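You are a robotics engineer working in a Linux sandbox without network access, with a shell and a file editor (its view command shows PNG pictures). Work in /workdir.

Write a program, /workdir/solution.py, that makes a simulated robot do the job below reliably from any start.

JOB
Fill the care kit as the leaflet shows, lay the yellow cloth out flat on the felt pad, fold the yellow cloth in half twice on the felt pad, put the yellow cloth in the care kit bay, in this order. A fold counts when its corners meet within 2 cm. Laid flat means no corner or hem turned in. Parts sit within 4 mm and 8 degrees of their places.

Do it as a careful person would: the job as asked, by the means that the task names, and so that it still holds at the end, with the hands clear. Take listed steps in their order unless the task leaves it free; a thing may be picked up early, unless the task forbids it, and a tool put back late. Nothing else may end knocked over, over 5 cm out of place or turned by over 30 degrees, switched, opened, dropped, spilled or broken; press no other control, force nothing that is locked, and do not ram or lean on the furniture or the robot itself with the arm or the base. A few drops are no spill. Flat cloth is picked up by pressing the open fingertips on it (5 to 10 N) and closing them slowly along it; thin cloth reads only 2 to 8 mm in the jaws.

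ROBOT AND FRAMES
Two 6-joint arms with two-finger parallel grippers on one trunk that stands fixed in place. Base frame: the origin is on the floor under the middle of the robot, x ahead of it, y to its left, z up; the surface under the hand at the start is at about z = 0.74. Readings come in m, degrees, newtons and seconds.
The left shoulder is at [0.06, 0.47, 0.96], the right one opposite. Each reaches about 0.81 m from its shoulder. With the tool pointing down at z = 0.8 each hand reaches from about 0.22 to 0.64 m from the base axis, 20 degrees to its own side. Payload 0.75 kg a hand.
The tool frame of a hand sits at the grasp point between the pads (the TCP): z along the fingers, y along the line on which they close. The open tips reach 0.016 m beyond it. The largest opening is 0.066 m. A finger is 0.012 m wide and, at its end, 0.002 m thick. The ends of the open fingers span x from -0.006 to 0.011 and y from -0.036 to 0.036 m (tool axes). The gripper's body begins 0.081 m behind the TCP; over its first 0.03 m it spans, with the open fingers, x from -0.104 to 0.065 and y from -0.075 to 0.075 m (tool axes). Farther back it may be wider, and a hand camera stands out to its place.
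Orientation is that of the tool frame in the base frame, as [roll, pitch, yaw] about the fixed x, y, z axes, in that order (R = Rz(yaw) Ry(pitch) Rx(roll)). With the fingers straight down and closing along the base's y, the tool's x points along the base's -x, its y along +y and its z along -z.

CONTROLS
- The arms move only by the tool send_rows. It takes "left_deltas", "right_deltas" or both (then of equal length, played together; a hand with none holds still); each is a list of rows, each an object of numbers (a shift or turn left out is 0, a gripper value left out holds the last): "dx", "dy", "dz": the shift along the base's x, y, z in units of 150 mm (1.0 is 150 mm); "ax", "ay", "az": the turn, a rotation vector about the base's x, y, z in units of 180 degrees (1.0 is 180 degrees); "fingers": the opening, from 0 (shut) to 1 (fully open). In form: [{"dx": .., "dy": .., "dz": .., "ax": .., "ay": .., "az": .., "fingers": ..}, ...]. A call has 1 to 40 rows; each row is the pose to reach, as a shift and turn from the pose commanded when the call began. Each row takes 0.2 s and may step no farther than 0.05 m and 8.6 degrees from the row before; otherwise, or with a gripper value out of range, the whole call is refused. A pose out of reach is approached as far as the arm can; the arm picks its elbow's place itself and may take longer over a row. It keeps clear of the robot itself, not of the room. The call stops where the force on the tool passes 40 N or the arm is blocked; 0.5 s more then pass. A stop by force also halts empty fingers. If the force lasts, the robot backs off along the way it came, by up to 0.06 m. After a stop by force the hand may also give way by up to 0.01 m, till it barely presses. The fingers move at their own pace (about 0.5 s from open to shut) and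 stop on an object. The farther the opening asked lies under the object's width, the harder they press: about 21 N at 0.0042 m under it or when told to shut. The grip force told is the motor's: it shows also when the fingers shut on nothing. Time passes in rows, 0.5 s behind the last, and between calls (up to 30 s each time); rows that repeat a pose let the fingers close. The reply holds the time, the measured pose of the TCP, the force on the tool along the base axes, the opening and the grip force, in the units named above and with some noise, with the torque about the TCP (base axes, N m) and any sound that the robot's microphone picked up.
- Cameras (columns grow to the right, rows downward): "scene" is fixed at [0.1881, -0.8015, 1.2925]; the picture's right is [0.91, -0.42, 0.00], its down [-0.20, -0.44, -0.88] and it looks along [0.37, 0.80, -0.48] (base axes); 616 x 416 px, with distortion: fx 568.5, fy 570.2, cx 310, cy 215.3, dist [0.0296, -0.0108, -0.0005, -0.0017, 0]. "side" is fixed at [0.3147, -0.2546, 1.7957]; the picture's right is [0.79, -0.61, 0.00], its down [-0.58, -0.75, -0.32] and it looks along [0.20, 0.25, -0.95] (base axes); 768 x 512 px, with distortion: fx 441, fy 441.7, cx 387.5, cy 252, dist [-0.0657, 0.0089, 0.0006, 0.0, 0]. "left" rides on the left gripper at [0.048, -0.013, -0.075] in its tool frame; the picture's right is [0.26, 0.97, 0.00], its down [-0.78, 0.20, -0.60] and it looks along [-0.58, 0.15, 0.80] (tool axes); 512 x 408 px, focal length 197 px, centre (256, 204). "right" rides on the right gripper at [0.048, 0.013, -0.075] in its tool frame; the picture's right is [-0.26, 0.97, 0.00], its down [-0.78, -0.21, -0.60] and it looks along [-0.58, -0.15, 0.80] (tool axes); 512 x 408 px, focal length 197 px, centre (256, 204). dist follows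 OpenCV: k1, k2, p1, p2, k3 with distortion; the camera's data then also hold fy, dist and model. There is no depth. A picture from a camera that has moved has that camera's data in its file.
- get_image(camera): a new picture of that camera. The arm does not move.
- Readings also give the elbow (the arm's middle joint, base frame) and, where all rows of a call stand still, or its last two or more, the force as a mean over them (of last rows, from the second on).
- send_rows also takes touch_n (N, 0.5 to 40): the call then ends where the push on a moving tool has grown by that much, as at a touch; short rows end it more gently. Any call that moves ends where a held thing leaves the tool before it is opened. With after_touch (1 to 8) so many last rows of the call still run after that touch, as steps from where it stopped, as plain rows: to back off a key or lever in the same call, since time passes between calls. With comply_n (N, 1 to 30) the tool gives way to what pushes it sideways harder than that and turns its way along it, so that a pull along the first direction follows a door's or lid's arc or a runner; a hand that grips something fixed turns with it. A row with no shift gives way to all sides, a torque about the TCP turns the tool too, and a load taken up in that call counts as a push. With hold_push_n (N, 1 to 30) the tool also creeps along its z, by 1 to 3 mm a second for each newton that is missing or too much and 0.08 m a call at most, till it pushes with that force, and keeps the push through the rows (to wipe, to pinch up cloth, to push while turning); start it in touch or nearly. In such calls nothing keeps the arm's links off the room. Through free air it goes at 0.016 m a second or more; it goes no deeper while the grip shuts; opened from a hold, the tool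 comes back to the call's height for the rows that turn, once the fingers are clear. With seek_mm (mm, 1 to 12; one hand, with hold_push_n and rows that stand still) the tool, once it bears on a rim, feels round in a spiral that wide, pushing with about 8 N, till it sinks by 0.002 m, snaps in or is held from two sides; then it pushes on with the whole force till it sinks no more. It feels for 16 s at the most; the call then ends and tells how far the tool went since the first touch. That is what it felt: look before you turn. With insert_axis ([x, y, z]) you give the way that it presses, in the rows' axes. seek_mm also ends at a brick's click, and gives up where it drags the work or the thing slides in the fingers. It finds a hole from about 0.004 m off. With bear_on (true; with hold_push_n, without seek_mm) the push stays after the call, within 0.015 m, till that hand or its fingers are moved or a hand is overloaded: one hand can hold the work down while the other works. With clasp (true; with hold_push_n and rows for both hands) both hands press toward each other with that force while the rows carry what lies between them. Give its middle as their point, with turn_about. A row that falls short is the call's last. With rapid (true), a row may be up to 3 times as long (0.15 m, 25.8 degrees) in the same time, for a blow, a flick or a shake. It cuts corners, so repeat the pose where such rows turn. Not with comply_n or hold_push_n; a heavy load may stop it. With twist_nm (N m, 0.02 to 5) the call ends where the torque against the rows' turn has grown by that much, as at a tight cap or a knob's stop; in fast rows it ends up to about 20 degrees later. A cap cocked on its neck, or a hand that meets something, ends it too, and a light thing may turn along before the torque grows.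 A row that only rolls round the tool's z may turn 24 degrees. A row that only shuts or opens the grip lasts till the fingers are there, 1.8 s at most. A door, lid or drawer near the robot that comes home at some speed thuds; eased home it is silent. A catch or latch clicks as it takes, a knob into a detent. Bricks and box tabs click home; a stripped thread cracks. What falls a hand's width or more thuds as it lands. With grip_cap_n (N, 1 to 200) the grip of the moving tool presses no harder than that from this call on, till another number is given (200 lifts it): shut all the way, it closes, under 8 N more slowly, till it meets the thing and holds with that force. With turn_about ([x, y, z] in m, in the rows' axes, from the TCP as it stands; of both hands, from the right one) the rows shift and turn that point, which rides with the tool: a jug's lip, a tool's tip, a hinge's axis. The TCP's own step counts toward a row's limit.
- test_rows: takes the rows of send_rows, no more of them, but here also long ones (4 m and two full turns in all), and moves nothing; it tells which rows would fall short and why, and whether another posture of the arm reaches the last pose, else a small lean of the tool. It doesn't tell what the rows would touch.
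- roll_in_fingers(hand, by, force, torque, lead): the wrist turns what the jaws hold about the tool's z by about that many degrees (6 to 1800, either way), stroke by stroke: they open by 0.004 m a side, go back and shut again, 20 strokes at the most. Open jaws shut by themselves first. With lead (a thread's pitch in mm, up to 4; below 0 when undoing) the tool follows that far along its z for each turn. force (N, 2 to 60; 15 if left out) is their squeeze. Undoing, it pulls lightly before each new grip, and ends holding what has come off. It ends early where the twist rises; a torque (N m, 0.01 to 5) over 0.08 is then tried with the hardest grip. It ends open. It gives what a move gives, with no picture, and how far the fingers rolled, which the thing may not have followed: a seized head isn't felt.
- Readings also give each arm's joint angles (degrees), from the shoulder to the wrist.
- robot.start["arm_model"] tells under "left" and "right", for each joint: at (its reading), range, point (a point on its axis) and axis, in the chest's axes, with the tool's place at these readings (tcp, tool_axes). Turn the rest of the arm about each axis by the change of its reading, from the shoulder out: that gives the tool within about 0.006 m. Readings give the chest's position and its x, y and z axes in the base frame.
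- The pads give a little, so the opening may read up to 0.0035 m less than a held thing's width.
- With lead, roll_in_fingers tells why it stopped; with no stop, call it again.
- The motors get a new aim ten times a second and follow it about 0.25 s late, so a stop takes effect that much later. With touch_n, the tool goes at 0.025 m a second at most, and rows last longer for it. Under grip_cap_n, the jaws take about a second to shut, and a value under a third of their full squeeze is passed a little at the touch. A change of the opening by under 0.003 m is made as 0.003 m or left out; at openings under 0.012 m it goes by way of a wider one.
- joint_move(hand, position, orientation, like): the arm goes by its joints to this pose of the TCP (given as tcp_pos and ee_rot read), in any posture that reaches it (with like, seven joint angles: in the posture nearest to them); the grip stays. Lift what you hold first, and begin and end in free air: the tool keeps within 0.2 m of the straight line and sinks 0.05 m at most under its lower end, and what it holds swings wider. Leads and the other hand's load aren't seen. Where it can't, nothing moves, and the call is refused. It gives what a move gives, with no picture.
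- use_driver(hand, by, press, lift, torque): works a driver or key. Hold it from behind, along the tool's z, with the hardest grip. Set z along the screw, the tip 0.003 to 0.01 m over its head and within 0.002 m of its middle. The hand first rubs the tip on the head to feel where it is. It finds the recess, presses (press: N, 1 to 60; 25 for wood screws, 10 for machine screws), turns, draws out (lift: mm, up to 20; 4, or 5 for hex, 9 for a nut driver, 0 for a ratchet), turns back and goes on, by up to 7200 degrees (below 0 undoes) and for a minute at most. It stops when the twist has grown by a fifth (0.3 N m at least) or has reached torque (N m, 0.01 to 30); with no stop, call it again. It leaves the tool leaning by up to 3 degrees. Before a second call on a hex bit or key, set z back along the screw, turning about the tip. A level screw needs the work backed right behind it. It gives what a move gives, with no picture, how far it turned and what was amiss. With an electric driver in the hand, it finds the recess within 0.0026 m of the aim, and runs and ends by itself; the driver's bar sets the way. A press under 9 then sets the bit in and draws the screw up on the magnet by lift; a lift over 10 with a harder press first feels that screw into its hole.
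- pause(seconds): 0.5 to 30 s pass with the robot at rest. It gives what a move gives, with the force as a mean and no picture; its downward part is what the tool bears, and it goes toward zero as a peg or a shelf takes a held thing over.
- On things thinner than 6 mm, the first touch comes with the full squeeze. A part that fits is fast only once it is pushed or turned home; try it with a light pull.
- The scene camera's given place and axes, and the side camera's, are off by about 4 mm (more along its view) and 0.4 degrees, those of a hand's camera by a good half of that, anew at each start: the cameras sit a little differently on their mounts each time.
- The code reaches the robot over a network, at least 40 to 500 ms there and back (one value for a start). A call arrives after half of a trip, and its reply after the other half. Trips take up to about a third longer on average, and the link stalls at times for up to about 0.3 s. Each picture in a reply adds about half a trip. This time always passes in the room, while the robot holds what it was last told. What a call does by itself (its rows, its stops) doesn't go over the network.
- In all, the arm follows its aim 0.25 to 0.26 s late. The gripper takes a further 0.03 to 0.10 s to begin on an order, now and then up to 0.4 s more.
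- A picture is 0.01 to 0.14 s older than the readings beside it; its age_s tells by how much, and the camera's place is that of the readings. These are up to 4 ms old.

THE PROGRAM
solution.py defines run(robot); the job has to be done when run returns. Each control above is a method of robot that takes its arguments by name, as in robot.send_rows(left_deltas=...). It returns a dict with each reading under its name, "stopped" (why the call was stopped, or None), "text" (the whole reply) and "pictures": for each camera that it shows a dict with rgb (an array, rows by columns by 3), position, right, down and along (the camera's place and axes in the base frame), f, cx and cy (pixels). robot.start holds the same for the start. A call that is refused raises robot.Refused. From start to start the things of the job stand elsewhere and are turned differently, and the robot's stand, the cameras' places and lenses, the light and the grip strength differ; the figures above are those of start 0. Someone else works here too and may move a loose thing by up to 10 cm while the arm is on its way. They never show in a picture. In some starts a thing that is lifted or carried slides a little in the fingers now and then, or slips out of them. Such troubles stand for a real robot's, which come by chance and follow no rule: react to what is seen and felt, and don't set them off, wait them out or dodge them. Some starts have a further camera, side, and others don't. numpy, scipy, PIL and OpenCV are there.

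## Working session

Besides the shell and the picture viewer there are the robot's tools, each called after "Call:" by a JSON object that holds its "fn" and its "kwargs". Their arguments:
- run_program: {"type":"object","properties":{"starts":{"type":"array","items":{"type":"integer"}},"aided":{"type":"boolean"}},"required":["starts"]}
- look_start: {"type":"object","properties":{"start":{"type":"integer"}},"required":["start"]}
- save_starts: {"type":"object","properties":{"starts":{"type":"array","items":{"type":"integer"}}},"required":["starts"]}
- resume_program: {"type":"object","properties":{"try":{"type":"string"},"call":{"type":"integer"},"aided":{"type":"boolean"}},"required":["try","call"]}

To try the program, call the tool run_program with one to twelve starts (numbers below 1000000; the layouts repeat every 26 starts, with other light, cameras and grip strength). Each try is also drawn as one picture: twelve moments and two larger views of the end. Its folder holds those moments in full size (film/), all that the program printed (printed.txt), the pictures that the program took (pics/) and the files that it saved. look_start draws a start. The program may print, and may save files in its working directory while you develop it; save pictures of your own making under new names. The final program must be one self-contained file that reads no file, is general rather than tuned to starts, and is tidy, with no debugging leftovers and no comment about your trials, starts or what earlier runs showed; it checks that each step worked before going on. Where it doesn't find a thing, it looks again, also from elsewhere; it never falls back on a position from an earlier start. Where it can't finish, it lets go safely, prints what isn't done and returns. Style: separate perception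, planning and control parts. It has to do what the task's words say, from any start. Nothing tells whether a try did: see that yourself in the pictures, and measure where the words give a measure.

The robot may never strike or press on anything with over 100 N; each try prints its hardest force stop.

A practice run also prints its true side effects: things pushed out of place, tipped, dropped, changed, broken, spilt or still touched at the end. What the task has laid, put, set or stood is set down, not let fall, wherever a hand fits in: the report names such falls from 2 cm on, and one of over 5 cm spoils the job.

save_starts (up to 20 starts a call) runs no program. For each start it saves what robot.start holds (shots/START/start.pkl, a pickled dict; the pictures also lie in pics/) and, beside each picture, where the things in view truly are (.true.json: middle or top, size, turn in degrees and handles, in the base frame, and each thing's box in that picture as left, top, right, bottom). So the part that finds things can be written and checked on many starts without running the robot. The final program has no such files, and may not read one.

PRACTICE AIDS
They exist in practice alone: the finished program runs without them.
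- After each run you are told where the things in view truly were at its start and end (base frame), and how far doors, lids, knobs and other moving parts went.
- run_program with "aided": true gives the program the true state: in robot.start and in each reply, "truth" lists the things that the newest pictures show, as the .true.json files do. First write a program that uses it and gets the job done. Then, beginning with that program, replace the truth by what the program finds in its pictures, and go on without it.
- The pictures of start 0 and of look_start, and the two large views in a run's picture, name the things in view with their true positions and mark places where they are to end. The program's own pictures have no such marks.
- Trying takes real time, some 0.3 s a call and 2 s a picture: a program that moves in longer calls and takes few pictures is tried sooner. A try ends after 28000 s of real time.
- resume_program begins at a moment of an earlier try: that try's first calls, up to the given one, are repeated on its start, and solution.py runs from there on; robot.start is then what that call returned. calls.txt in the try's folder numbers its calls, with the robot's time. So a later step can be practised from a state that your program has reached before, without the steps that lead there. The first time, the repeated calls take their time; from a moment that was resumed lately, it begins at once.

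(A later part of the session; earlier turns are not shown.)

View /workdir/view/a.png

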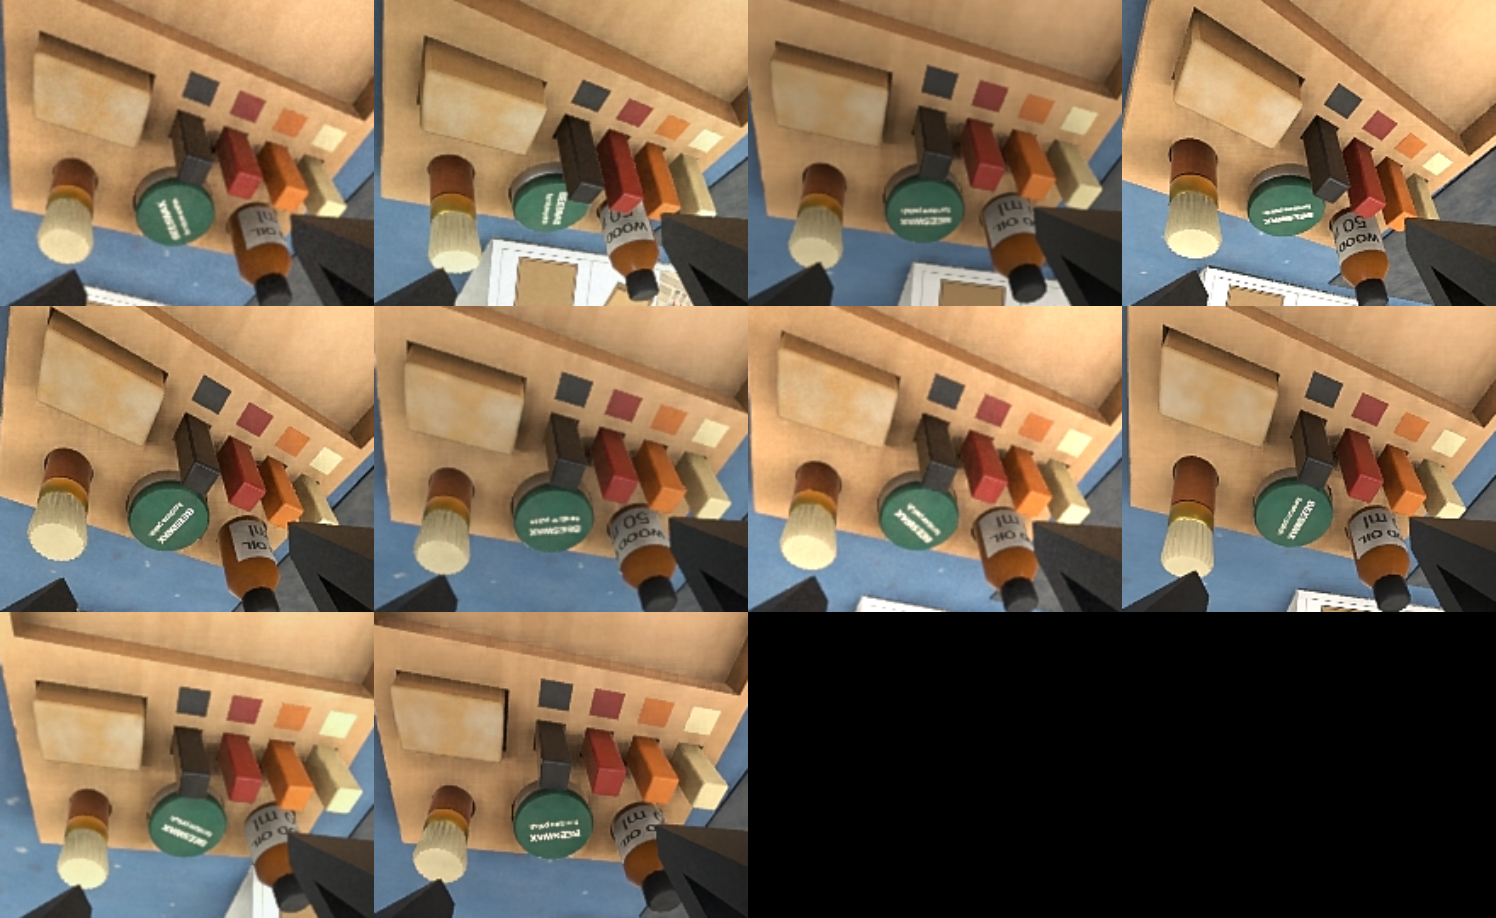

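```bash
cd /workdir/dev; wc -l src/*.py cz.py; cat src/f_job.py
```

```text
   196 src/a_geometry.py
   295 src/b_models.py
   660 src/c_perception.py
   161 src/c_sight.py
   243 src/d_planning.py
   298 src/d_zcloth.py
   175 src/e_control.py
   200 src/e_zcloth.py
   358 src/f_job.py
   247 src/g_cloth.py
    90 cz.py
  2923 total


# ======================================================================================
# The job: getting about, and the survey
# ======================================================================================


class Job:
    """The two arms and the scene, shared by the work on the parts and on the cloth."""

    def __init__(self, robot):
        self.link = Link(robot)
        self.calibration = Calibration(("left", "right"), Scene.LANDMARKS)
        self.left, self.right = self.arms = [Arm(self.link, hand, self.calibration) for hand in ("left", "right")]
        self.scene = Scene(self.link, self.calibration)
        self.parked = set()

    def other(self, arm):
        return self.left if arm is self.right else self.right

    def obstacles(self, arm):
        return self.scene.others() + [Limb(self.other(arm))]

    def travel(self, arm, posture):
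        """Swings an arm to a posture. The other one makes way if it has to, and can."""
        other = self.other(arm)
        if other.gap > 0.02 and clearance(arm.kin, np.linspace(arm.posture, posture, 12)[3:], OPENING, [Limb(other)]).min() < 0.01:
            self.park(other)
        self.parked.discard(arm)
        for stop in route(arm.kin, arm.posture, posture, self.obstacles(arm), arm.held):
            arm.swing(stop)

    def park(self, arm):
        if arm not in self.parked:
            pose = Pose(tool_rotation(0, 15 * DEG), np.array([0.38, arm.kin.shoulder[1], 1.0]))
            for stop in route(arm.kin, arm.posture, arm.posture_for(pose, Kinematics.EASY), self.obstacles(arm), arm.held):
                arm.swing(stop)
            self.parked.add(arm)

    def look_at(self, arm, target, distance, turn=0, lean=5, alone=True):
        if alone:
            self.park(self.other(arm))
        posture = viewpoint(arm, np.array(target), distance, turn * DEG, lean * DEG, self.obstacles(arm))
        if posture is None:
            raise Mishap("there is no place to look from")
        self.travel(arm, posture)
        if arm.gap < OPENING - 0.002 and not arm.held:
            arm.grip(OPENING)
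        view = self.scene.look(arm)
        for part in arm.load:
            view.paint(view.clear, part.pose.apply(part.shape.corners), 0, margin=4)
        return view

    def find_landmark(self, name, arm, targets):
        for turn, target in itertools.product((0, 40), targets):
            if self.scene.find_landmark(name, arm, self.look_at(arm, [*target, TABLE], 0.38, turn)):
                return self.scene.things[name].pose.p
        raise Mishap(f"the {name} is not found")

    def find_tray(self):
        """Makes sure of the tray's place, and looks for it if it is no longer there."""
        known = self.scene.things.get("tray")
        if not known or not self.look_at(self.right, known.pose.p, 0.34).registered["tray"]:
            targets = [known.pose.p[:2]] if known else []
            tray = self.find_landmark("tray", self.right, targets + [(0.53, -0.08), (0.5, 0.1), (0.55, -0.3)])
            self.look_at(self.right, tray, 0.28, 60, 0)
        return self.scene.things["tray"].pose.p

    def survey(self):
        """Finds the tray, the pad and the leaflet, and calibrates each arm by views of them from unlike postures."""
        self.find_tray()
        for arm, *view in ((self.right, 0.30, -50, 20), (self.right, 0.33, 0, 40), (self.left, 0.32, 0, 15), (self.left, 0.30, -40, 35)):
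            if self.look_at(arm, self.scene.things["tray"].pose.p, *view).registered["tray"] is False:
                self.find_tray()
        y = self.scene.things["tray"].pose.p[1]
        pad = self.find_landmark("pad", self.left, [(0.55, y + 0.32), (0.55, 0.4), (0.5, 0.15)])
        views = [self.look_at(self.left, pad, *view) for view in ((0.30, 60, 0), (0.30, -60, 10), (0.33, 20, 30))]
        self.scene.find("leaflet", views + [self.look_at(self.right, [0.66, pad[1] - 0.3, TABLE], 0.33, 10, 20)])


# ======================================================================================
# The job: the parts
# ======================================================================================


class KitWork:
    """Brings the parts into their pockets, by one step at a time that the state of things asks for."""

    def __init__(self, job):
        self.job, self.scene, self.arms = job, job.scene, job.arms
        self.unsure = True              # whether things may have moved since they were looked for
        self.strays = set()             # the parts that have left the places where they were put out
        self.pulled = np.zeros(3)       # how far the tray has been drawn in
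        self.grasp = self.nominal = self.relay = None
        self.deliveries = 0

    @property
    def tray(self):
        return self.scene.things["tray"].pose

    @property
    def missing(self):
        return [part for part in PARTS if part.name not in self.scene.riders]

    @property
    def loose(self):
        return self.scene.others("tray", *self.scene.riders)

    @property
    def holder(self):
        return next((arm for arm in self.arms if arm.held), None)

    def fill(self):
        """Takes the parts in the leaflet's order. One that can't be brought in is tried again after the others."""
        for _ in range(2):
            for part in self.missing:
                for turn in range(24):
                    if part not in self.missing or (turn > 14 and not self.holder):
                        break
                    self.attempt(self.step, part)
                if self.holder:
                    raise Mishap(f"the {part.name} can't be put down")
            for _ in range(3):
                if np.linalg.norm(self.pulled) > 0.04:
                    self.attempt(self.push_tray_back)
            self.attempt(self.inspect)

    def attempt(self, action, *arguments):
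        try:
            action(*arguments)
        except Mishap as mishap:
            LOG("MISHAP", mishap)
            self.unsure = True
            for arm in self.arms:
                if arm.lost:
                    arm.held = None
                    LOG("  lost at", arm.pose.p.round(3))
                with suppress(Mishap):
                    if lowest(arm.pose, arm.held) < CLEAR_HEIGHT - 0.01:
                        arm.rise()

    def step(self, part):
        if self.unsure:
            self.look_around(part)
        elif self.holder:
            self.deliver(part)
        elif part.name not in self.scene.things:
            raise Mishap(f"the {part.name} is not found")
        elif (shift := plan_tray_shift(self.arms, self.missing, self.tray, self.loose)).any():
            self.shift_tray(shift)
        else:
            self.pick(part)

    # ---- looking

    def look_around(self, wanted):
        """Finds the tray and the loose things anew. A wanted part that isn't where the parts were put out is sought all over."""
        job, scene = self.job, self.scene
        x, y, _ = job.find_tray()
        views = [job.look_at(job.right, [x + ahead, y + aside, TABLE], 0.30, turn)
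                 for ahead, aside, turn in ((-0.07, -0.2, 0), (0.1, -0.15, 50), (0.15, -0.22, 0))]
        parts = [part for part in self.missing if not (self.holder and part is wanted)]
        sticks = [part for part in parts if part.swatch and part.name not in self.strays]
        for part in parts:
            scene.things.pop(part.name, None)
        if scene.find("stick block", views) and sticks:
            block = scene.things["stick block"].middle
            scene.find_sticks(sticks, [job.look_at(job.right, block, 0.2, 0, 0), job.look_at(job.right, block, 0.2, 70, 0)])
        for part in sorted(parts, key=lambda part: part.name in self.strays):
            if part.name not in scene.things and (part.name in self.strays or not scene.find(part.name, views)):
                scene.find(part.name, views, fallen=True)
        for arm, ahead, aside in ((job.right, 0, 0), (job.right, -0.2, -0.05), (job.right, -0.05, -0.38), (job.right, 0.2, 0),
                                  (job.left, -0.1, 0.2), (job.left, 0.1, 0.3)):
            if wanted in parts and wanted.name not in scene.things:
                scene.find(wanted.name, [job.look_at(arm, [x + ahead, y + aside, TABLE], 0.28, turn) for turn in (0, 50)], fallen=True)
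        self.unsure = False

    def look_down(self, arm):
        """Makes sure, before a hand goes down, that the things in sight have not been moved."""
        view = self.scene.look(arm)
        for part in arm.load:
            view.paint(view.clear, part.pose.apply(part.shape.corners), 0, margin=4)
        names = self.scene.things.keys() - self.scene.riders.keys() - {"tray", "pad", "leaflet"}
        moved = [name for name in names if self.scene.misses(view, name)] + ["tray"] * (view.registered["tray"] is False)
        if moved:
            raise Mishap(f"the {moved[0]} is no longer where it was")

    def inspect(self):
        """Looks whether all parts still stand in the tray."""
        self.job.find_tray()
        view = self.job.look_at(self.job.right, self.tray.apply([0.09, 0, TRAY_HEIGHT]), 0.22, 0, 15)
        for name in list(self.scene.riders):
            if self.scene.misses(view, name):
                self.forget(name)
                self.unsure = True

    def forget(self, name):
        self.scene.things.pop(name)
        self.scene.riders.pop(name, None)
        self.strays.add(name)

    def check_hold(self, arm, afresh=False):
        if arm.lost:
            raise Mishap("the part has slipped out of the fingers")
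        arm.held = self.scene.fit_held(arm, self.scene.look(arm), afresh)

    # ---- carrying

    def approach(self, arm, pose, near):
        self.job.park(self.job.other(arm))
        self.job.travel(arm, arm.posture_for(aloft(arm, pose), near))
        self.look_down(arm)

    def pick(self, part):
        planned = self.scene.things[part.name].pose
        plan = plan_carry(self.arms, part, planned, self.tray @ part.seat, self.scene.others(part.name))
        if plan is None:
            raise Mishap(f"no way is found to take the {part.name} to its pocket")
        (grasp, self.relay), self.deliveries = plan, 0
        LOG("pick", part.name, grasp.arm.hand, *grasp.hold[1:], round(grasp.cost, 1), self.relay and self.relay.p.round(2))
        arm, self.grasp, self.nominal = grasp.arm, grasp, grasp.tool.inverse() @ planned
        hover = hover_pose(arm.kin, grasp, self.scene.others())
        arm.grip(grasp.gap)
        self.approach(arm, hover, grasp.posture)
        arm.glide(hover)
        if not self.scene.refine(part.name, self.scene.look(arm)):
            raise Mishap(f"the {part.name} is no longer where it was")
        tool = self.scene.things[part.name].pose @ self.nominal.inverse()
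        arm.glide(tool.raised(0.02), tool, pace=0.015)
        arm.settle(tool, PADS, tolerance=0.0008, tries=2)
        arm.grip(0)
        LOG(f"  gripped {arm.gap * 1000:.1f} of {grasp.width * 1000:.1f}")
        if abs(arm.gap - grasp.width + 0.0015) > 0.003:
            arm.grip(grasp.gap)
            raise Mishap(f"the {part.name} is not in the fingers")
        turn, shift = tool.step_to(arm.pose).reshape(2, 3) @ tool.R
        arm.held = Thing(part.shape, Pose(rot_exp(turn * [1, 1, 0]), shift * [1, 0, 1]).inverse() @ self.nominal)
        self.forget(part.name)
        arm.rise()
        self.check_hold(arm, afresh=True)

    def deliver(self, part):
        """Puts the held part in its pocket; else, or if that has failed before, it is stood on the table."""
        things, self.deliveries = self.scene.others(), self.deliveries + 1
        if self.relay:
            place = self.deliveries == 1 and plan_place(self.grasp, part, [self.relay], things, PICK_SPARE)
        elif place := self.deliveries < 3 and plan_place(self.grasp, part, [self.tray @ part.seat], things, PLACE_SPARE):
            return self.insert(part, place)
        place = place or plan_place(self.grasp, part, free_spots([self.holder], part, things, 6), things, PICK_SPARE)
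        if not place:
            raise Mishap(f"there is no room to put the {part.name} down")
        self.stand(part, place)

    def stand(self, part, grasp):
        arm, spot = grasp.arm, grasp.tool @ self.nominal
        LOG("  stand", spot.p.round(3))
        self.approach(arm, spot @ arm.held.pose.inverse(), grasp.posture)
        self.check_hold(arm)
        tool = spot @ arm.held.pose.inverse()
        arm.glide(tool.raised(0.02), tool.raised(0.008))
        arm.glide(tool.raised(-0.002), pace=0.004)
        self.let_go(arm, grasp)
        self.scene.put(part.name, spot)

    def let_go(self, arm, grasp):
        if arm.lost:
            raise Mishap("the part has slipped out of the fingers")
        arm.grip(grasp.gap)
        arm.held = None
        arm.rise()

    def insert(self, part, grasp):
        """Feels for the pocket by light touches round where it is seen, and lowers the part to its floor."""
        arm, depth = grasp.arm, TRAY_HEIGHT - part.pocket.bottom
        seat = self.tray.inverse() @ grasp.tool @ self.nominal

        def tool(height, aside=0.0):
            return (self.tray @ seat).shifted(UP * (depth + height) + aside) @ arm.held.pose.inverse()

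        def sunk():
            return TABLE + TRAY_HEIGHT - arm.load[0].pose.p[2]

        self.approach(arm, tool(0), grasp.posture)
        self.check_hold(arm)
        inward = unit((arm.kin.shoulder - tool(0).p) * [1, 1, 0])
        for touches in (range(4), range(4, 10), range(10, 16)):
            arm.glide(tool(0.02))
            self.check_hold(arm)
            for touch in touches:
                aside = 0.0008 * np.sqrt(touch) * heading_vector(2.4 * touch) + 0.0005 * inward
                arm.glide(tool(0.004, aside), pace=0.01)
                arm.settle(tool(0.003, aside), arm.held.pose.p)
                before = self.foot(arm, seat); touch or PEEK(arm, part)
                arm.glide(tool(-0.005, aside), pace=0.004)
                LOG("  touch", touch, before[:2], self.foot(arm, seat)[:2], round(sunk() * 1000, 1))
                if sunk() > 0.002:
                    arm.glide(tool(-depth - 0.0005), pace=0.004)
                    LOG("  floor", self.foot(arm, seat))
                if sunk() > max(0.006, depth - 0.006) or arm.lost:
                    return self.leave_in_tray(part, grasp, seat)
        raise Mishap(f"the {part.name} doesn't go into its pocket")

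    def leave_in_tray(self, part, grasp, seat):
        self.job.calibration.loosen("tray", [0.2 * DEG, 0.0007, 0.0007])
        grasp.arm.grip(grasp.gap)
        grasp.arm.held = None
        grasp.arm.rise()
        self.scene.riders[part.name] = seat
        view = self.scene.look(grasp.arm)
        if self.scene.misses(view, part.name) or not self.scene.seated(part, view):
            LOG("  NOT SEATED")

    def foot(self, arm, seat):
        return ((self.tray.local((arm.pose @ arm.held.pose).p) - seat.p) * 1000).round(1)

    # ---- sliding the tray

    def push_tray_back(self):
        self.job.find_tray()
        shift = unit(self.pulled) * 0.015 - self.pulled
        if tray_can_slide(self.tray, shift, self.loose):
            self.shift_tray(shift)

    def shift_tray(self, shift):
        """Takes the tray by its near wall, in line with its middle, and slides it."""
        before, things = self.tray, self.scene.others("tray", "pad")
        way = before.R.T @ shift
        wall = nip([-0.146, np.clip(-0.16 * way[1] / way[0], -0.055, 0.055), TRAY_HEIGHT / 2], 0)
        ends = [before @ wall, (before @ wall).shifted(shift)]
        options = [(cost, arm, posture) for arm in self.arms
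                   for posture, cost in zip(*scoop_options(arm.kin, farthest(arm.kin, ends), things, 0, skews=[0]))]
        if not options:
            raise Mishap("the tray is out of reach")
        _, arm, posture = min(options, key=lambda option: option[0])
        LOG("shift", shift.round(3), arm.hand, (posture / DEG).round())
        R = arm.kin.forward(posture).R
        arm.grip(0.035)
        self.approach(arm, Pose(R, ends[0].p - R @ TIPS), posture)
        tool = Pose(R, (self.tray @ wall).p - R @ TIPS)
        arm.glide(tool.raised(0.025), tool, pace=0.015)
        arm.settle(tool, TIPS, tolerance=0.001, tries=2)
        try:
            arm.grip(0)
            LOG("  wall", arm.gap)
            if not 0.003 < arm.gap < 0.011:
                raise Mishap("the tray is not in the fingers")
            arm.glide(tool.shifted(shift), pace=0.006)
        finally:
            arm.grip(0.03)
        arm.rise()
        self.job.calibration.place("tray", before.shifted(shift))
        self.job.find_tray()
        self.pulled += self.tray.p - before.p
        LOG("  moved", ((self.tray.p - before.p) * 1000).round(), round((self.tray.yaw - before.yaw) / DEG, 1))


def PEEK(arm, part):
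    pass
```

```bash
cd /workdir/dev; cat src/g_cloth.py; cat cz.py
```

```text
# ======================================================================================
# The job: the cloth
# ======================================================================================


class ClothWork:
    """Looks at the cloth, takes the one step that its state asks for, and looks again.

    `stage` is the last state that was seen on the pad: None, or the number of folds."""

    def __init__(self, job):
        self.job, self.scene = job, job.scene
        self.left, self.right = self.arms = job.arms
        self.hands = Pinches(job.scene, job.travel)
        self.around, self.stage, self.unravelled, self.flattened, self.drawn = None, None, 0, 0, False

    @property
    def pad(self):
        pose = self.scene.things["pad"].pose
        return upright(*pose.p[:2], FELT, wrap(pose.yaw, np.pi))

    @property
    def bay(self):
        pose = self.scene.things["tray"].pose @ upright(*BAY.centre, BAY.bottom)
        return upright(*pose.p, wrap(pose.yaw, np.pi / 2))

    def on_pad(self, x=0.0, y=0.0, yaw=0.0):
        """A pose relative to where the middle of the flat cloth's near hem is to lie."""
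        return self.pad @ upright(*(np.array([0.014 + x, 0.016 + CLOTH_SIDE / 2 + y]) - PAD.solids[0].half), 0, yaw)

    def off_pad(self, cloth):
        """A shift toward where all of the cloth is well on the pad, first away from the tray; none if it lies on it."""
        points, half = self.pad.local(cloth.outline)[:, :2], np.array(PAD.solids[0].half)
        if (np.abs(points) < half - 0.001).all():
            return np.zeros(3)
        ahead, aside = np.maximum(0, 0.012 - half - points.min(0)) - np.maximum(0, points.max(0) + 0.012 - half)
        return self.pad.R @ [ahead * (aside < 0.03), aside, 0]

    def view(self, arm, target, distance):
        """A view from above, square to the table, with the other hand blanked out."""
        other = self.job.other(arm)
        turn = -15 - bearing(target - arm.kin.shoulder) / DEG if arm is self.left else 0
        view = self.job.look_at(arm, target, distance, turn, -5, alone=other not in self.hands.grips)
        view.hide_arm(other)
        return view

    def look(self, around, distance=0.5):
        """The cloth, from as many views as it takes to see all of it."""
        views, places = [], [around, self.pad.p, self.pad.p - [0.22, 0, 0], self.bay.p]
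        while places and len(views) < 5:
            place = places.pop(0)
            arm = self.right if place[1] < self.bay.p[1] + 0.07 else self.left
            arm = self.job.other(arm) if arm in self.hands.grips else arm
            views.append(self.view(arm, place, distance))
            cloth = Cloth(views, self.scene)
            if cloth.found and (not cloth.cut.any() or self.hands.grips or len(views) == 5):
                SHOW(cloth, views)
                return cloth
            if cloth.found:
                places.insert(0, cloth.outline[cloth.cut].mean(0))
        raise Mishap("the cloth is not found")

    def step(self):
        """Tells whether the cloth lies folded in the bay, and otherwise brings it a step nearer to that."""
        if self.around is None:
            self.around = self.pad.p
            self.scene.table_edge = table_edge(self.view(self.left, self.pad.p - [0.25, 0, 0], 0.4))
        cloth = self.look(self.around, 0.5 if self.stage is None else 0.36)
        self.around, folds = cloth.middle, cloth.folds()
        if folds is None or (folds > 0 and (self.stage is None or folds > self.stage + 1)):
            self.stage = None
            self.open_up(cloth)
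        elif folds == 0 and self.stage != 0 and self.off_pad(cloth).any():
            self.slide(cloth, self.off_pad(cloth))
        elif folds == 2 and cloth.beyond(self.bay, BAY.half) < 0.012:
            return True
        else:
            self.stage = folds
            (self.fold_once, self.fold_again, self.stow)[folds](cloth)
        return False

    def lay(self, lay, wish):
        """Lifts the cloth, draws it taut if both hands hold it, and lays it down in the lane nearest to a wished one."""
        hands, both = self.hands, len(self.hands.grips) == 2
        span = np.clip(hands.span - 0.005, 0.12, 0.3) * both
        lane = lay.lane(self.scene, self.arms, hands.grips, span, wish)
        self.around = lane.apply([np.mean(lay.area, axis=0)[0], 0, 0])
        top = lay.stops(lane, hands.grips, span)[0]
        hands.carry([halfway(hands.now(), top), top], pace=0.035)
        if both:
            span = hands.stretch(self.left, self.right)
            lane = lay.lane(self.scene, self.arms, hands.grips, span, wish)
            hands.carry(lay.stops(lane, hands.grips, span)[:1])
        self.job.link.call("pause", seconds=0.5)
        hands.carry(lay.stops(lane, hands.grips, span)[1:])
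        return lane

    def put_down(self):
        """Lets go of the cloth, after lowering it if it hangs."""
        hands = self.hands
        for arm in [arm for arm in hands.grips if not hands.holds(arm)]:
            hands.release(arm, push=0)
            self.job.park(arm)
        with suppress(Mishap):
            if any(spot.p[2] > FELT + 0.15 for spot in hands.now().values()):
                self.lay(TRIANGLE if len(hands.grips) == 2 else TRAIL, self.on_pad(-0.06))
        with suppress(Mishap):
            if any(spot.p[2] > FELT + 0.04 for spot in hands.now().values()):
                hands.carry([{arm: spot.raised(FELT + 0.03 - spot.p[2]) for arm, spot in hands.now().items()}])
        hands.release(*hands.grips, push=0)

    def slide(self, cloth, shift):
        """One stroke that draws the flat cloth along, by the edge or the corner that leads."""
        box, sides = cloth.box()
        way = unit(box.R.T @ shift)
        handle = way / np.max(np.abs(way[:2]) / (sides / 2 - 0.025))
        start = box.apply(handle - way * 0.035 * np.abs(np.sin(2 * bearing(way))))
        stroke = unit(shift) * min(np.linalg.norm(shift) + 0.01, 0.15)
        LOG("  slide", start.round(3), shift.round(3), round(box.yaw / DEG))
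        self.hands.slide(self.left, cloth, start, start + stroke)
        self.around = cloth.middle + stroke

    # ---- laying it out

    def open_up(self, cloth):
        """Draws a nearly flat cloth back, which unrolls what is turned under; lays it by two open corners; or unravels it."""
        nearly_flat = cloth.area > 0.85 * CLOTH_SIDE ** 2
        if nearly_flat and self.scene.from_tray(cloth.outline).min() < -0.005:
            return self.slide(cloth, self.off_pad(cloth) * [0, 1, 0] + [0, 0.02, 0])
        pair = near_corners(cloth, self.right, self.left, self.scene)
        leeway = min(cloth.outline[:, 0].min() - max(self.scene.table_edge, 0.19) - 0.02, 0.09)
        if nearly_flat and not self.drawn and leeway > 0.04 and all(corner.flaw < 1.3 for corner in cloth.quadrangle()[::3]):
            self.drawn = True
            return self.slide(cloth, np.array([-leeway, 0, 0]))
        if pair and self.flattened < 3:
            self.flattened += 1
            self.hands.pinch(pair)
            return self.lay_flat()
        self.unravelled, self.flattened = self.unravelled + 1, 0
        self.hands.pinch({self.left: first_pinch(cloth, self.left, self.scene, self.unravelled)})
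        for _ in range(3):
            self.take_lowest()
            self.take_apex()
            if self.take_neighbour():
                return self.lay_flat()
        raise Mishap("no two neighbouring corners are found")

    def take_lowest(self):
        """Trails the cloth down from the left hand; the right hand takes the end that lands first."""
        self.job.park(self.right)
        for limit in (1.3, np.inf):
            lane = self.lay(TRAIL, upright(0.28, 0, TABLE, 82 * DEG))
            corner = self.look(lane.apply([0.08, 0, 0]), 0.28).tip(-lane.R[:, 0])
            LOG("  tip", lane.local(corner.point).round(2), round(corner.flaw, 1), round(pinch_cost(self.right, corner, self.scene), 1))
            if corner.flaw <= limit and pinch_cost(self.right, corner, self.scene) < 25:
                break
            self.job.park(self.right)
        self.hands.pinch({self.right: corner})

    def take_apex(self):
        """Lays the cloth down from any two points; the left hand takes the corner that comes to lie open."""
        lane = self.lay(TRIANGLE, self.on_pad(-0.06))
        self.hands.release(self.left)
        corner = apex(self.look(lane.apply([0.15, 0.03, 0]), 0.36), lane, tip_of(self.right.pose), self.left, self.scene)
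        self.hands.pinch({self.left: corner}, turn=135 * DEG)

    def take_neighbour(self):
        """Lays the hem down that hangs from the left hand; the right hand takes its other corner, if it lies open."""
        lane = self.lay(SLANT, self.on_pad(0, -0.12, 55 * DEG))
        self.hands.release(self.right, push=0)
        spot = self.hands.now()[self.left]
        self.hands.carry([{self.left: spot.shifted(lane.R @ [0.11, 0, -0.025])}])
        cloth = self.look(spot.p - 0.1 * lane.R[:, 0] - 0.05 * UP, 0.28)
        corner = neighbour(cloth, tip_of(self.left.pose), self.right, self.scene)
        if corner:
            self.hands.pinch({self.right: corner})
        return corner is not None

    def lay_flat(self):
        self.drawn = False
        self.lay(FLAT, self.on_pad())
        self.hands.release(*self.arms)

    # ---- folding it

    def fold_once(self, cloth):
        """Lifts the near hem, rolls half of the cloth over, and brings the hem down on the other one."""
        spots = hem_spots(cloth, self.scene)
        self.hands.scoop(cloth, dict(zip((self.right, self.left), spots)), 1, sides=[-90])
        span = self.hands.span
        lane = HALF.lane(self.scene, self.arms, self.arms, span, self.on_pad(0.01, 0.01))
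        self.around = lane.apply([0.07, 0, 0])
        for shortest in (0.262, 0.25):
            self.hands.carry(HALF.stops(lane, self.arms, span)); SNAP()
            if hem := self.lower_hem(lane, shortest):
                over, down = ONTO_HEM.stops(hem, self.arms, span)
                self.hands.carry([over], pace=0.015)
                self.hands.leave(down); SNAP()
                return
        raise Mishap("the lower corners don't lie open")

    def lower_hem(self, lane, shortest):
        """The lane at the middle of the hem that lies; None unless the left hand's camera sees both corners open."""
        below, aim = {}, self.left.pose.R
        for arm, side, turn, lean, tilt in ((self.left, 1, -85, -20, 5), (self.right, -1, -65, 34, 15)):
            self.hands.turn(self.left, lane.R @ rot_y(tilt * DEG) @ tool_rotation(turn * DEG, lean * DEG))
            view = self.scene.look(self.left)
            view.hide_arm(self.right)
            below[arm] = Cloth([view], self.scene).corner_near(lane.apply([0, side * CLOTH_SIDE / 2, 0]), 0.06)
        self.hands.turn(self.left, aim)
        LOG("  below", [corner and ((lane.local(corner.point) * 1000).round().tolist(), round(float(corner.flaw), 1), TRUE(corner.point)) for corner in below.values()])
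        if not all(corner and corner.flaw < 2.2 for corner in below.values()):
            return None
        hem = below[self.right].point - below[self.left].point
        middle = below[self.left].point + hem / 2
        return upright(*middle[:2], FELT, bearing(hem) + np.pi / 2) if np.linalg.norm(hem) > shortest else None

    def fold_again(self, cloth):
        """Scoops up the right end of the strip, and turns it over onto the left end."""
        start, stops = arch(cloth, self.scene)
        self.hands.scoop(cloth, {self.left: start}, 2)
        self.hands.carry([{self.left: stop} for stop in stops[1:-1]])
        self.hands.leave({self.left: stops[-1]})
        self.around = (cloth.middle + stops[-1].p) / 2

    # ---- stowing it

    def stow(self, cloth):
        """Scoops up the last crease, and draws the folded cloth after it toward the bay and over its rim."""
        near, far = (corner.point for corner in cloth.quadrangle()[:2])
        inward = unit(np.cross(UP, far - near))
        start = nip(self.scene.ground((near + far) / 2 + inward * BITES[4]), bearing(inward))
        arm, stops = drag(start, self.bay, self.right, self.left, self.hands.obstacles)
        LOG("  stow", arm.hand, [self.bay.local(stop.p).round(3).tolist() for stop in stops])
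        self.hands.scoop(cloth, {arm: start}, 4)
        self.hands.carry([{arm: stop} for stop in stops], pace=0.015)
        self.hands.release(arm, gap=0.03, push=2)
        self.around = stops[-1].apply([CLOTH_SIDE / 4 - BITES[4], 0, 0])


SNAP = None


def SHOW(cloth, views):
    pass
"""cloth pipeline helpers (development only)"""
import sys; sys.path.insert(0,'/workdir/dev')
import lib
from lib import *
from rec import *
import traceback,ck
STATE={}
def truth():
    r=STATE['r']; t=r.truth.get('yellow cloth')
    return t
def corners(): return np.array(truth()['own_corners'])
def SHOW(c,views,size=300,half=.21):
    r=STATE['r']; v=views[-1]
    m=c.middle if c.found else v.on_level(np.array([256,115.]),FELT)
    g=np.stack(np.meshgrid(np.linspace(m[1]+half,m[1]-half,size),np.linspace(m[0]+half,m[0]-half,size)),-1)[...,::-1]; g=np.dstack([g,np.full((size,size),FELT)])
    im=np.clip(sample(v.rgb,v.project(g))*.85,0,255).astype(np.uint8).copy()
    px=lambda p:tuple(np.round([(m[1]+half-p[1])/2/half*(size-1),(m[0]+half-p[0])/2/half*(size-1)]).astype(int).tolist())
    if c.found:
        for p in c.outline[c.cut][::4]: cv2.circle(im,px(p),0,(255,0,255),-1)
        for k in c.corners:
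            if k.flaw<2.5: cv2.putText(im,f'{k.flaw:.1f}',px(k.point-k.inward*.02+[-.005,.015,0]),0,.4,(0,255,0) if k.flaw<1 else (255,255,255),1)
    t=truth()
    if t:
        for k in corners(): cv2.circle(im,px(k),2,(255,0,0),-1)
    cv2.putText(im,f"{r.n} {r.tag} {c.area/.0784:.2f} {t and t['lies_open']}",(2,12),0,.42,(255,60,60),1)
    cv2.imwrite(f'show_{r.n:04d}.png',im[...,::-1])
lib.SHOW=SHOW
def TRUE(p):
    if not truth(): return None
    d=p-corners(); d=d[np.argmin(np.linalg.norm(d,axis=1))]; return (d*1000).round().astype(int).tolist()
lib.TRUE=TRUE
def wrapped(cls,name):
    f=getattr(cls,name)
    def g(s,*a,**k):
        r=STATE['r']; r.tag=name; lib.LOG(f'[{r.n}] t={r.last["clock"]:.0f} {name}'); return f(s,*a,**k)
    setattr(cls,name,g)
for n in 'lower_hem take_lowest take_apex take_neighbour lay_flat slide fold_once fold_again put_down stow'.split():
    if hasattr(ClothWork,n): wrapped(ClothWork,n)
def main(body,run=None,n=None):
    def run_(robot):
        r=STATE['r']=Rec(robot)
        if isinstance(run,list): J=ck.load(r,*ck.find(robot.start,run))
        elif run: J=ck.load(r,run,n)
        else: J=Job(r)
        if not hasattr(J,'W'): J.W=ClothWork(J)
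        try: body(J,J.W,r)
        except Exception: print(traceback.format_exc()[-500:])
        ck.save(J,r); r.done()
    return run_
def quick_survey(J):
    tray = J.find_landmark("tray", J.right, [(0.53, -0.08), (0.5, 0.1), (0.55, -0.3)])
    for view in ((0.28, 60, 0), (0.30, -50, 20), (0.33, 0, 40)): J.look_at(J.right, tray, *view)
    for view in ((0.32, 0, 15), (0.30, -40, 35)): J.look_at(J.left, tray, *view)
    pad = J.find_landmark("pad", J.left, [(0.55, tray[1] + 0.32), (0.55, 0.4), (0.5, 0.15)])
    views=[J.look_at(J.left, pad, *view) for view in ((0.30, 60, 0), (0.30, -60, 10), (0.33, 20, 30))]
    J.scene.find("leaflet", views)
def spread(groups=None):
    K=corners(); D=cdist(K,K); return np.sort(D[np.triu_indices(4,1)]*1000).round().astype(int).tolist()
def rel():
    K=corners(); return ((K-K[0])*1000).round().astype(int).tolist(), round(float(K[0,2]),3), spread()
lib.REL=lambda: truth() and (truth()["lies_open"],*rel()[::2])
def close(J,W,r,tag,at,d=.2):
    r.tag=tag; W.view(J.left,np.array(at),d)
def cloth_loop(J,W,r,steps=16,until=1e9):
    for k in range(steps):
        if r.last['clock']>until: LOG('TIME',lib.REL()); return
        try:
            if W.step(): LOG('DONE',r.last['clock'],rel()); return
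        except Mishap as e:
            LOG('MISHAP',e)
            try: W.put_down()
            except Mishap as e: LOG('MISHAP2',e); return
        ck.save(J,r,quiet=True)
_st=Pinches.stretch
def _stretch(s,*a):
    v=_st(s,*a); r=STATE['r']; t=r.tag; r.tag='hang'; r.get_image(camera='scene'); r.tag=t; lib.LOG('  span',round(v,3)); return v
Pinches.stretch=_stretch
def in_tray(name):
    r=STATE['r']; t=r.truth.get(name); T=r.truth.get('care kit tray')
    if not t or not T: return None
    p=[p for p in PARTS if p.name==name][0]; d=upright(*T['centre'][:2],TABLE,(T['yaw']+90)*DEG).local([*t['centre'][:2],t['foot_top_z'][0]])-p.seat.p
    return (d*1000).round().astype(int).tolist(),t['tilt'],round(float(wrap((t['yaw']-T['yaw']-90)*DEG-p.turn,p.symmetry)/DEG)) if p.symmetry else 0
lib.PEEK=lambda arm,part: LOG('  true',in_tray(part.name))
def parts_report(): LOG('PARTS',[in_tray(p.name) for p in PARTS])
_at=KitWork.attempt
def _attempt(s,action,*a):
    r=STATE['r']; r.tag=a[0].name if a else action.__name__
    if r.last['clock']>STATE.get('until',700): raise RuntimeError('time')
    LOG(f'[{r.n}] t={r.last["clock"]:.0f} {r.tag}'); _at(s,action,*a)
KitWork.attempt=_attempt
```

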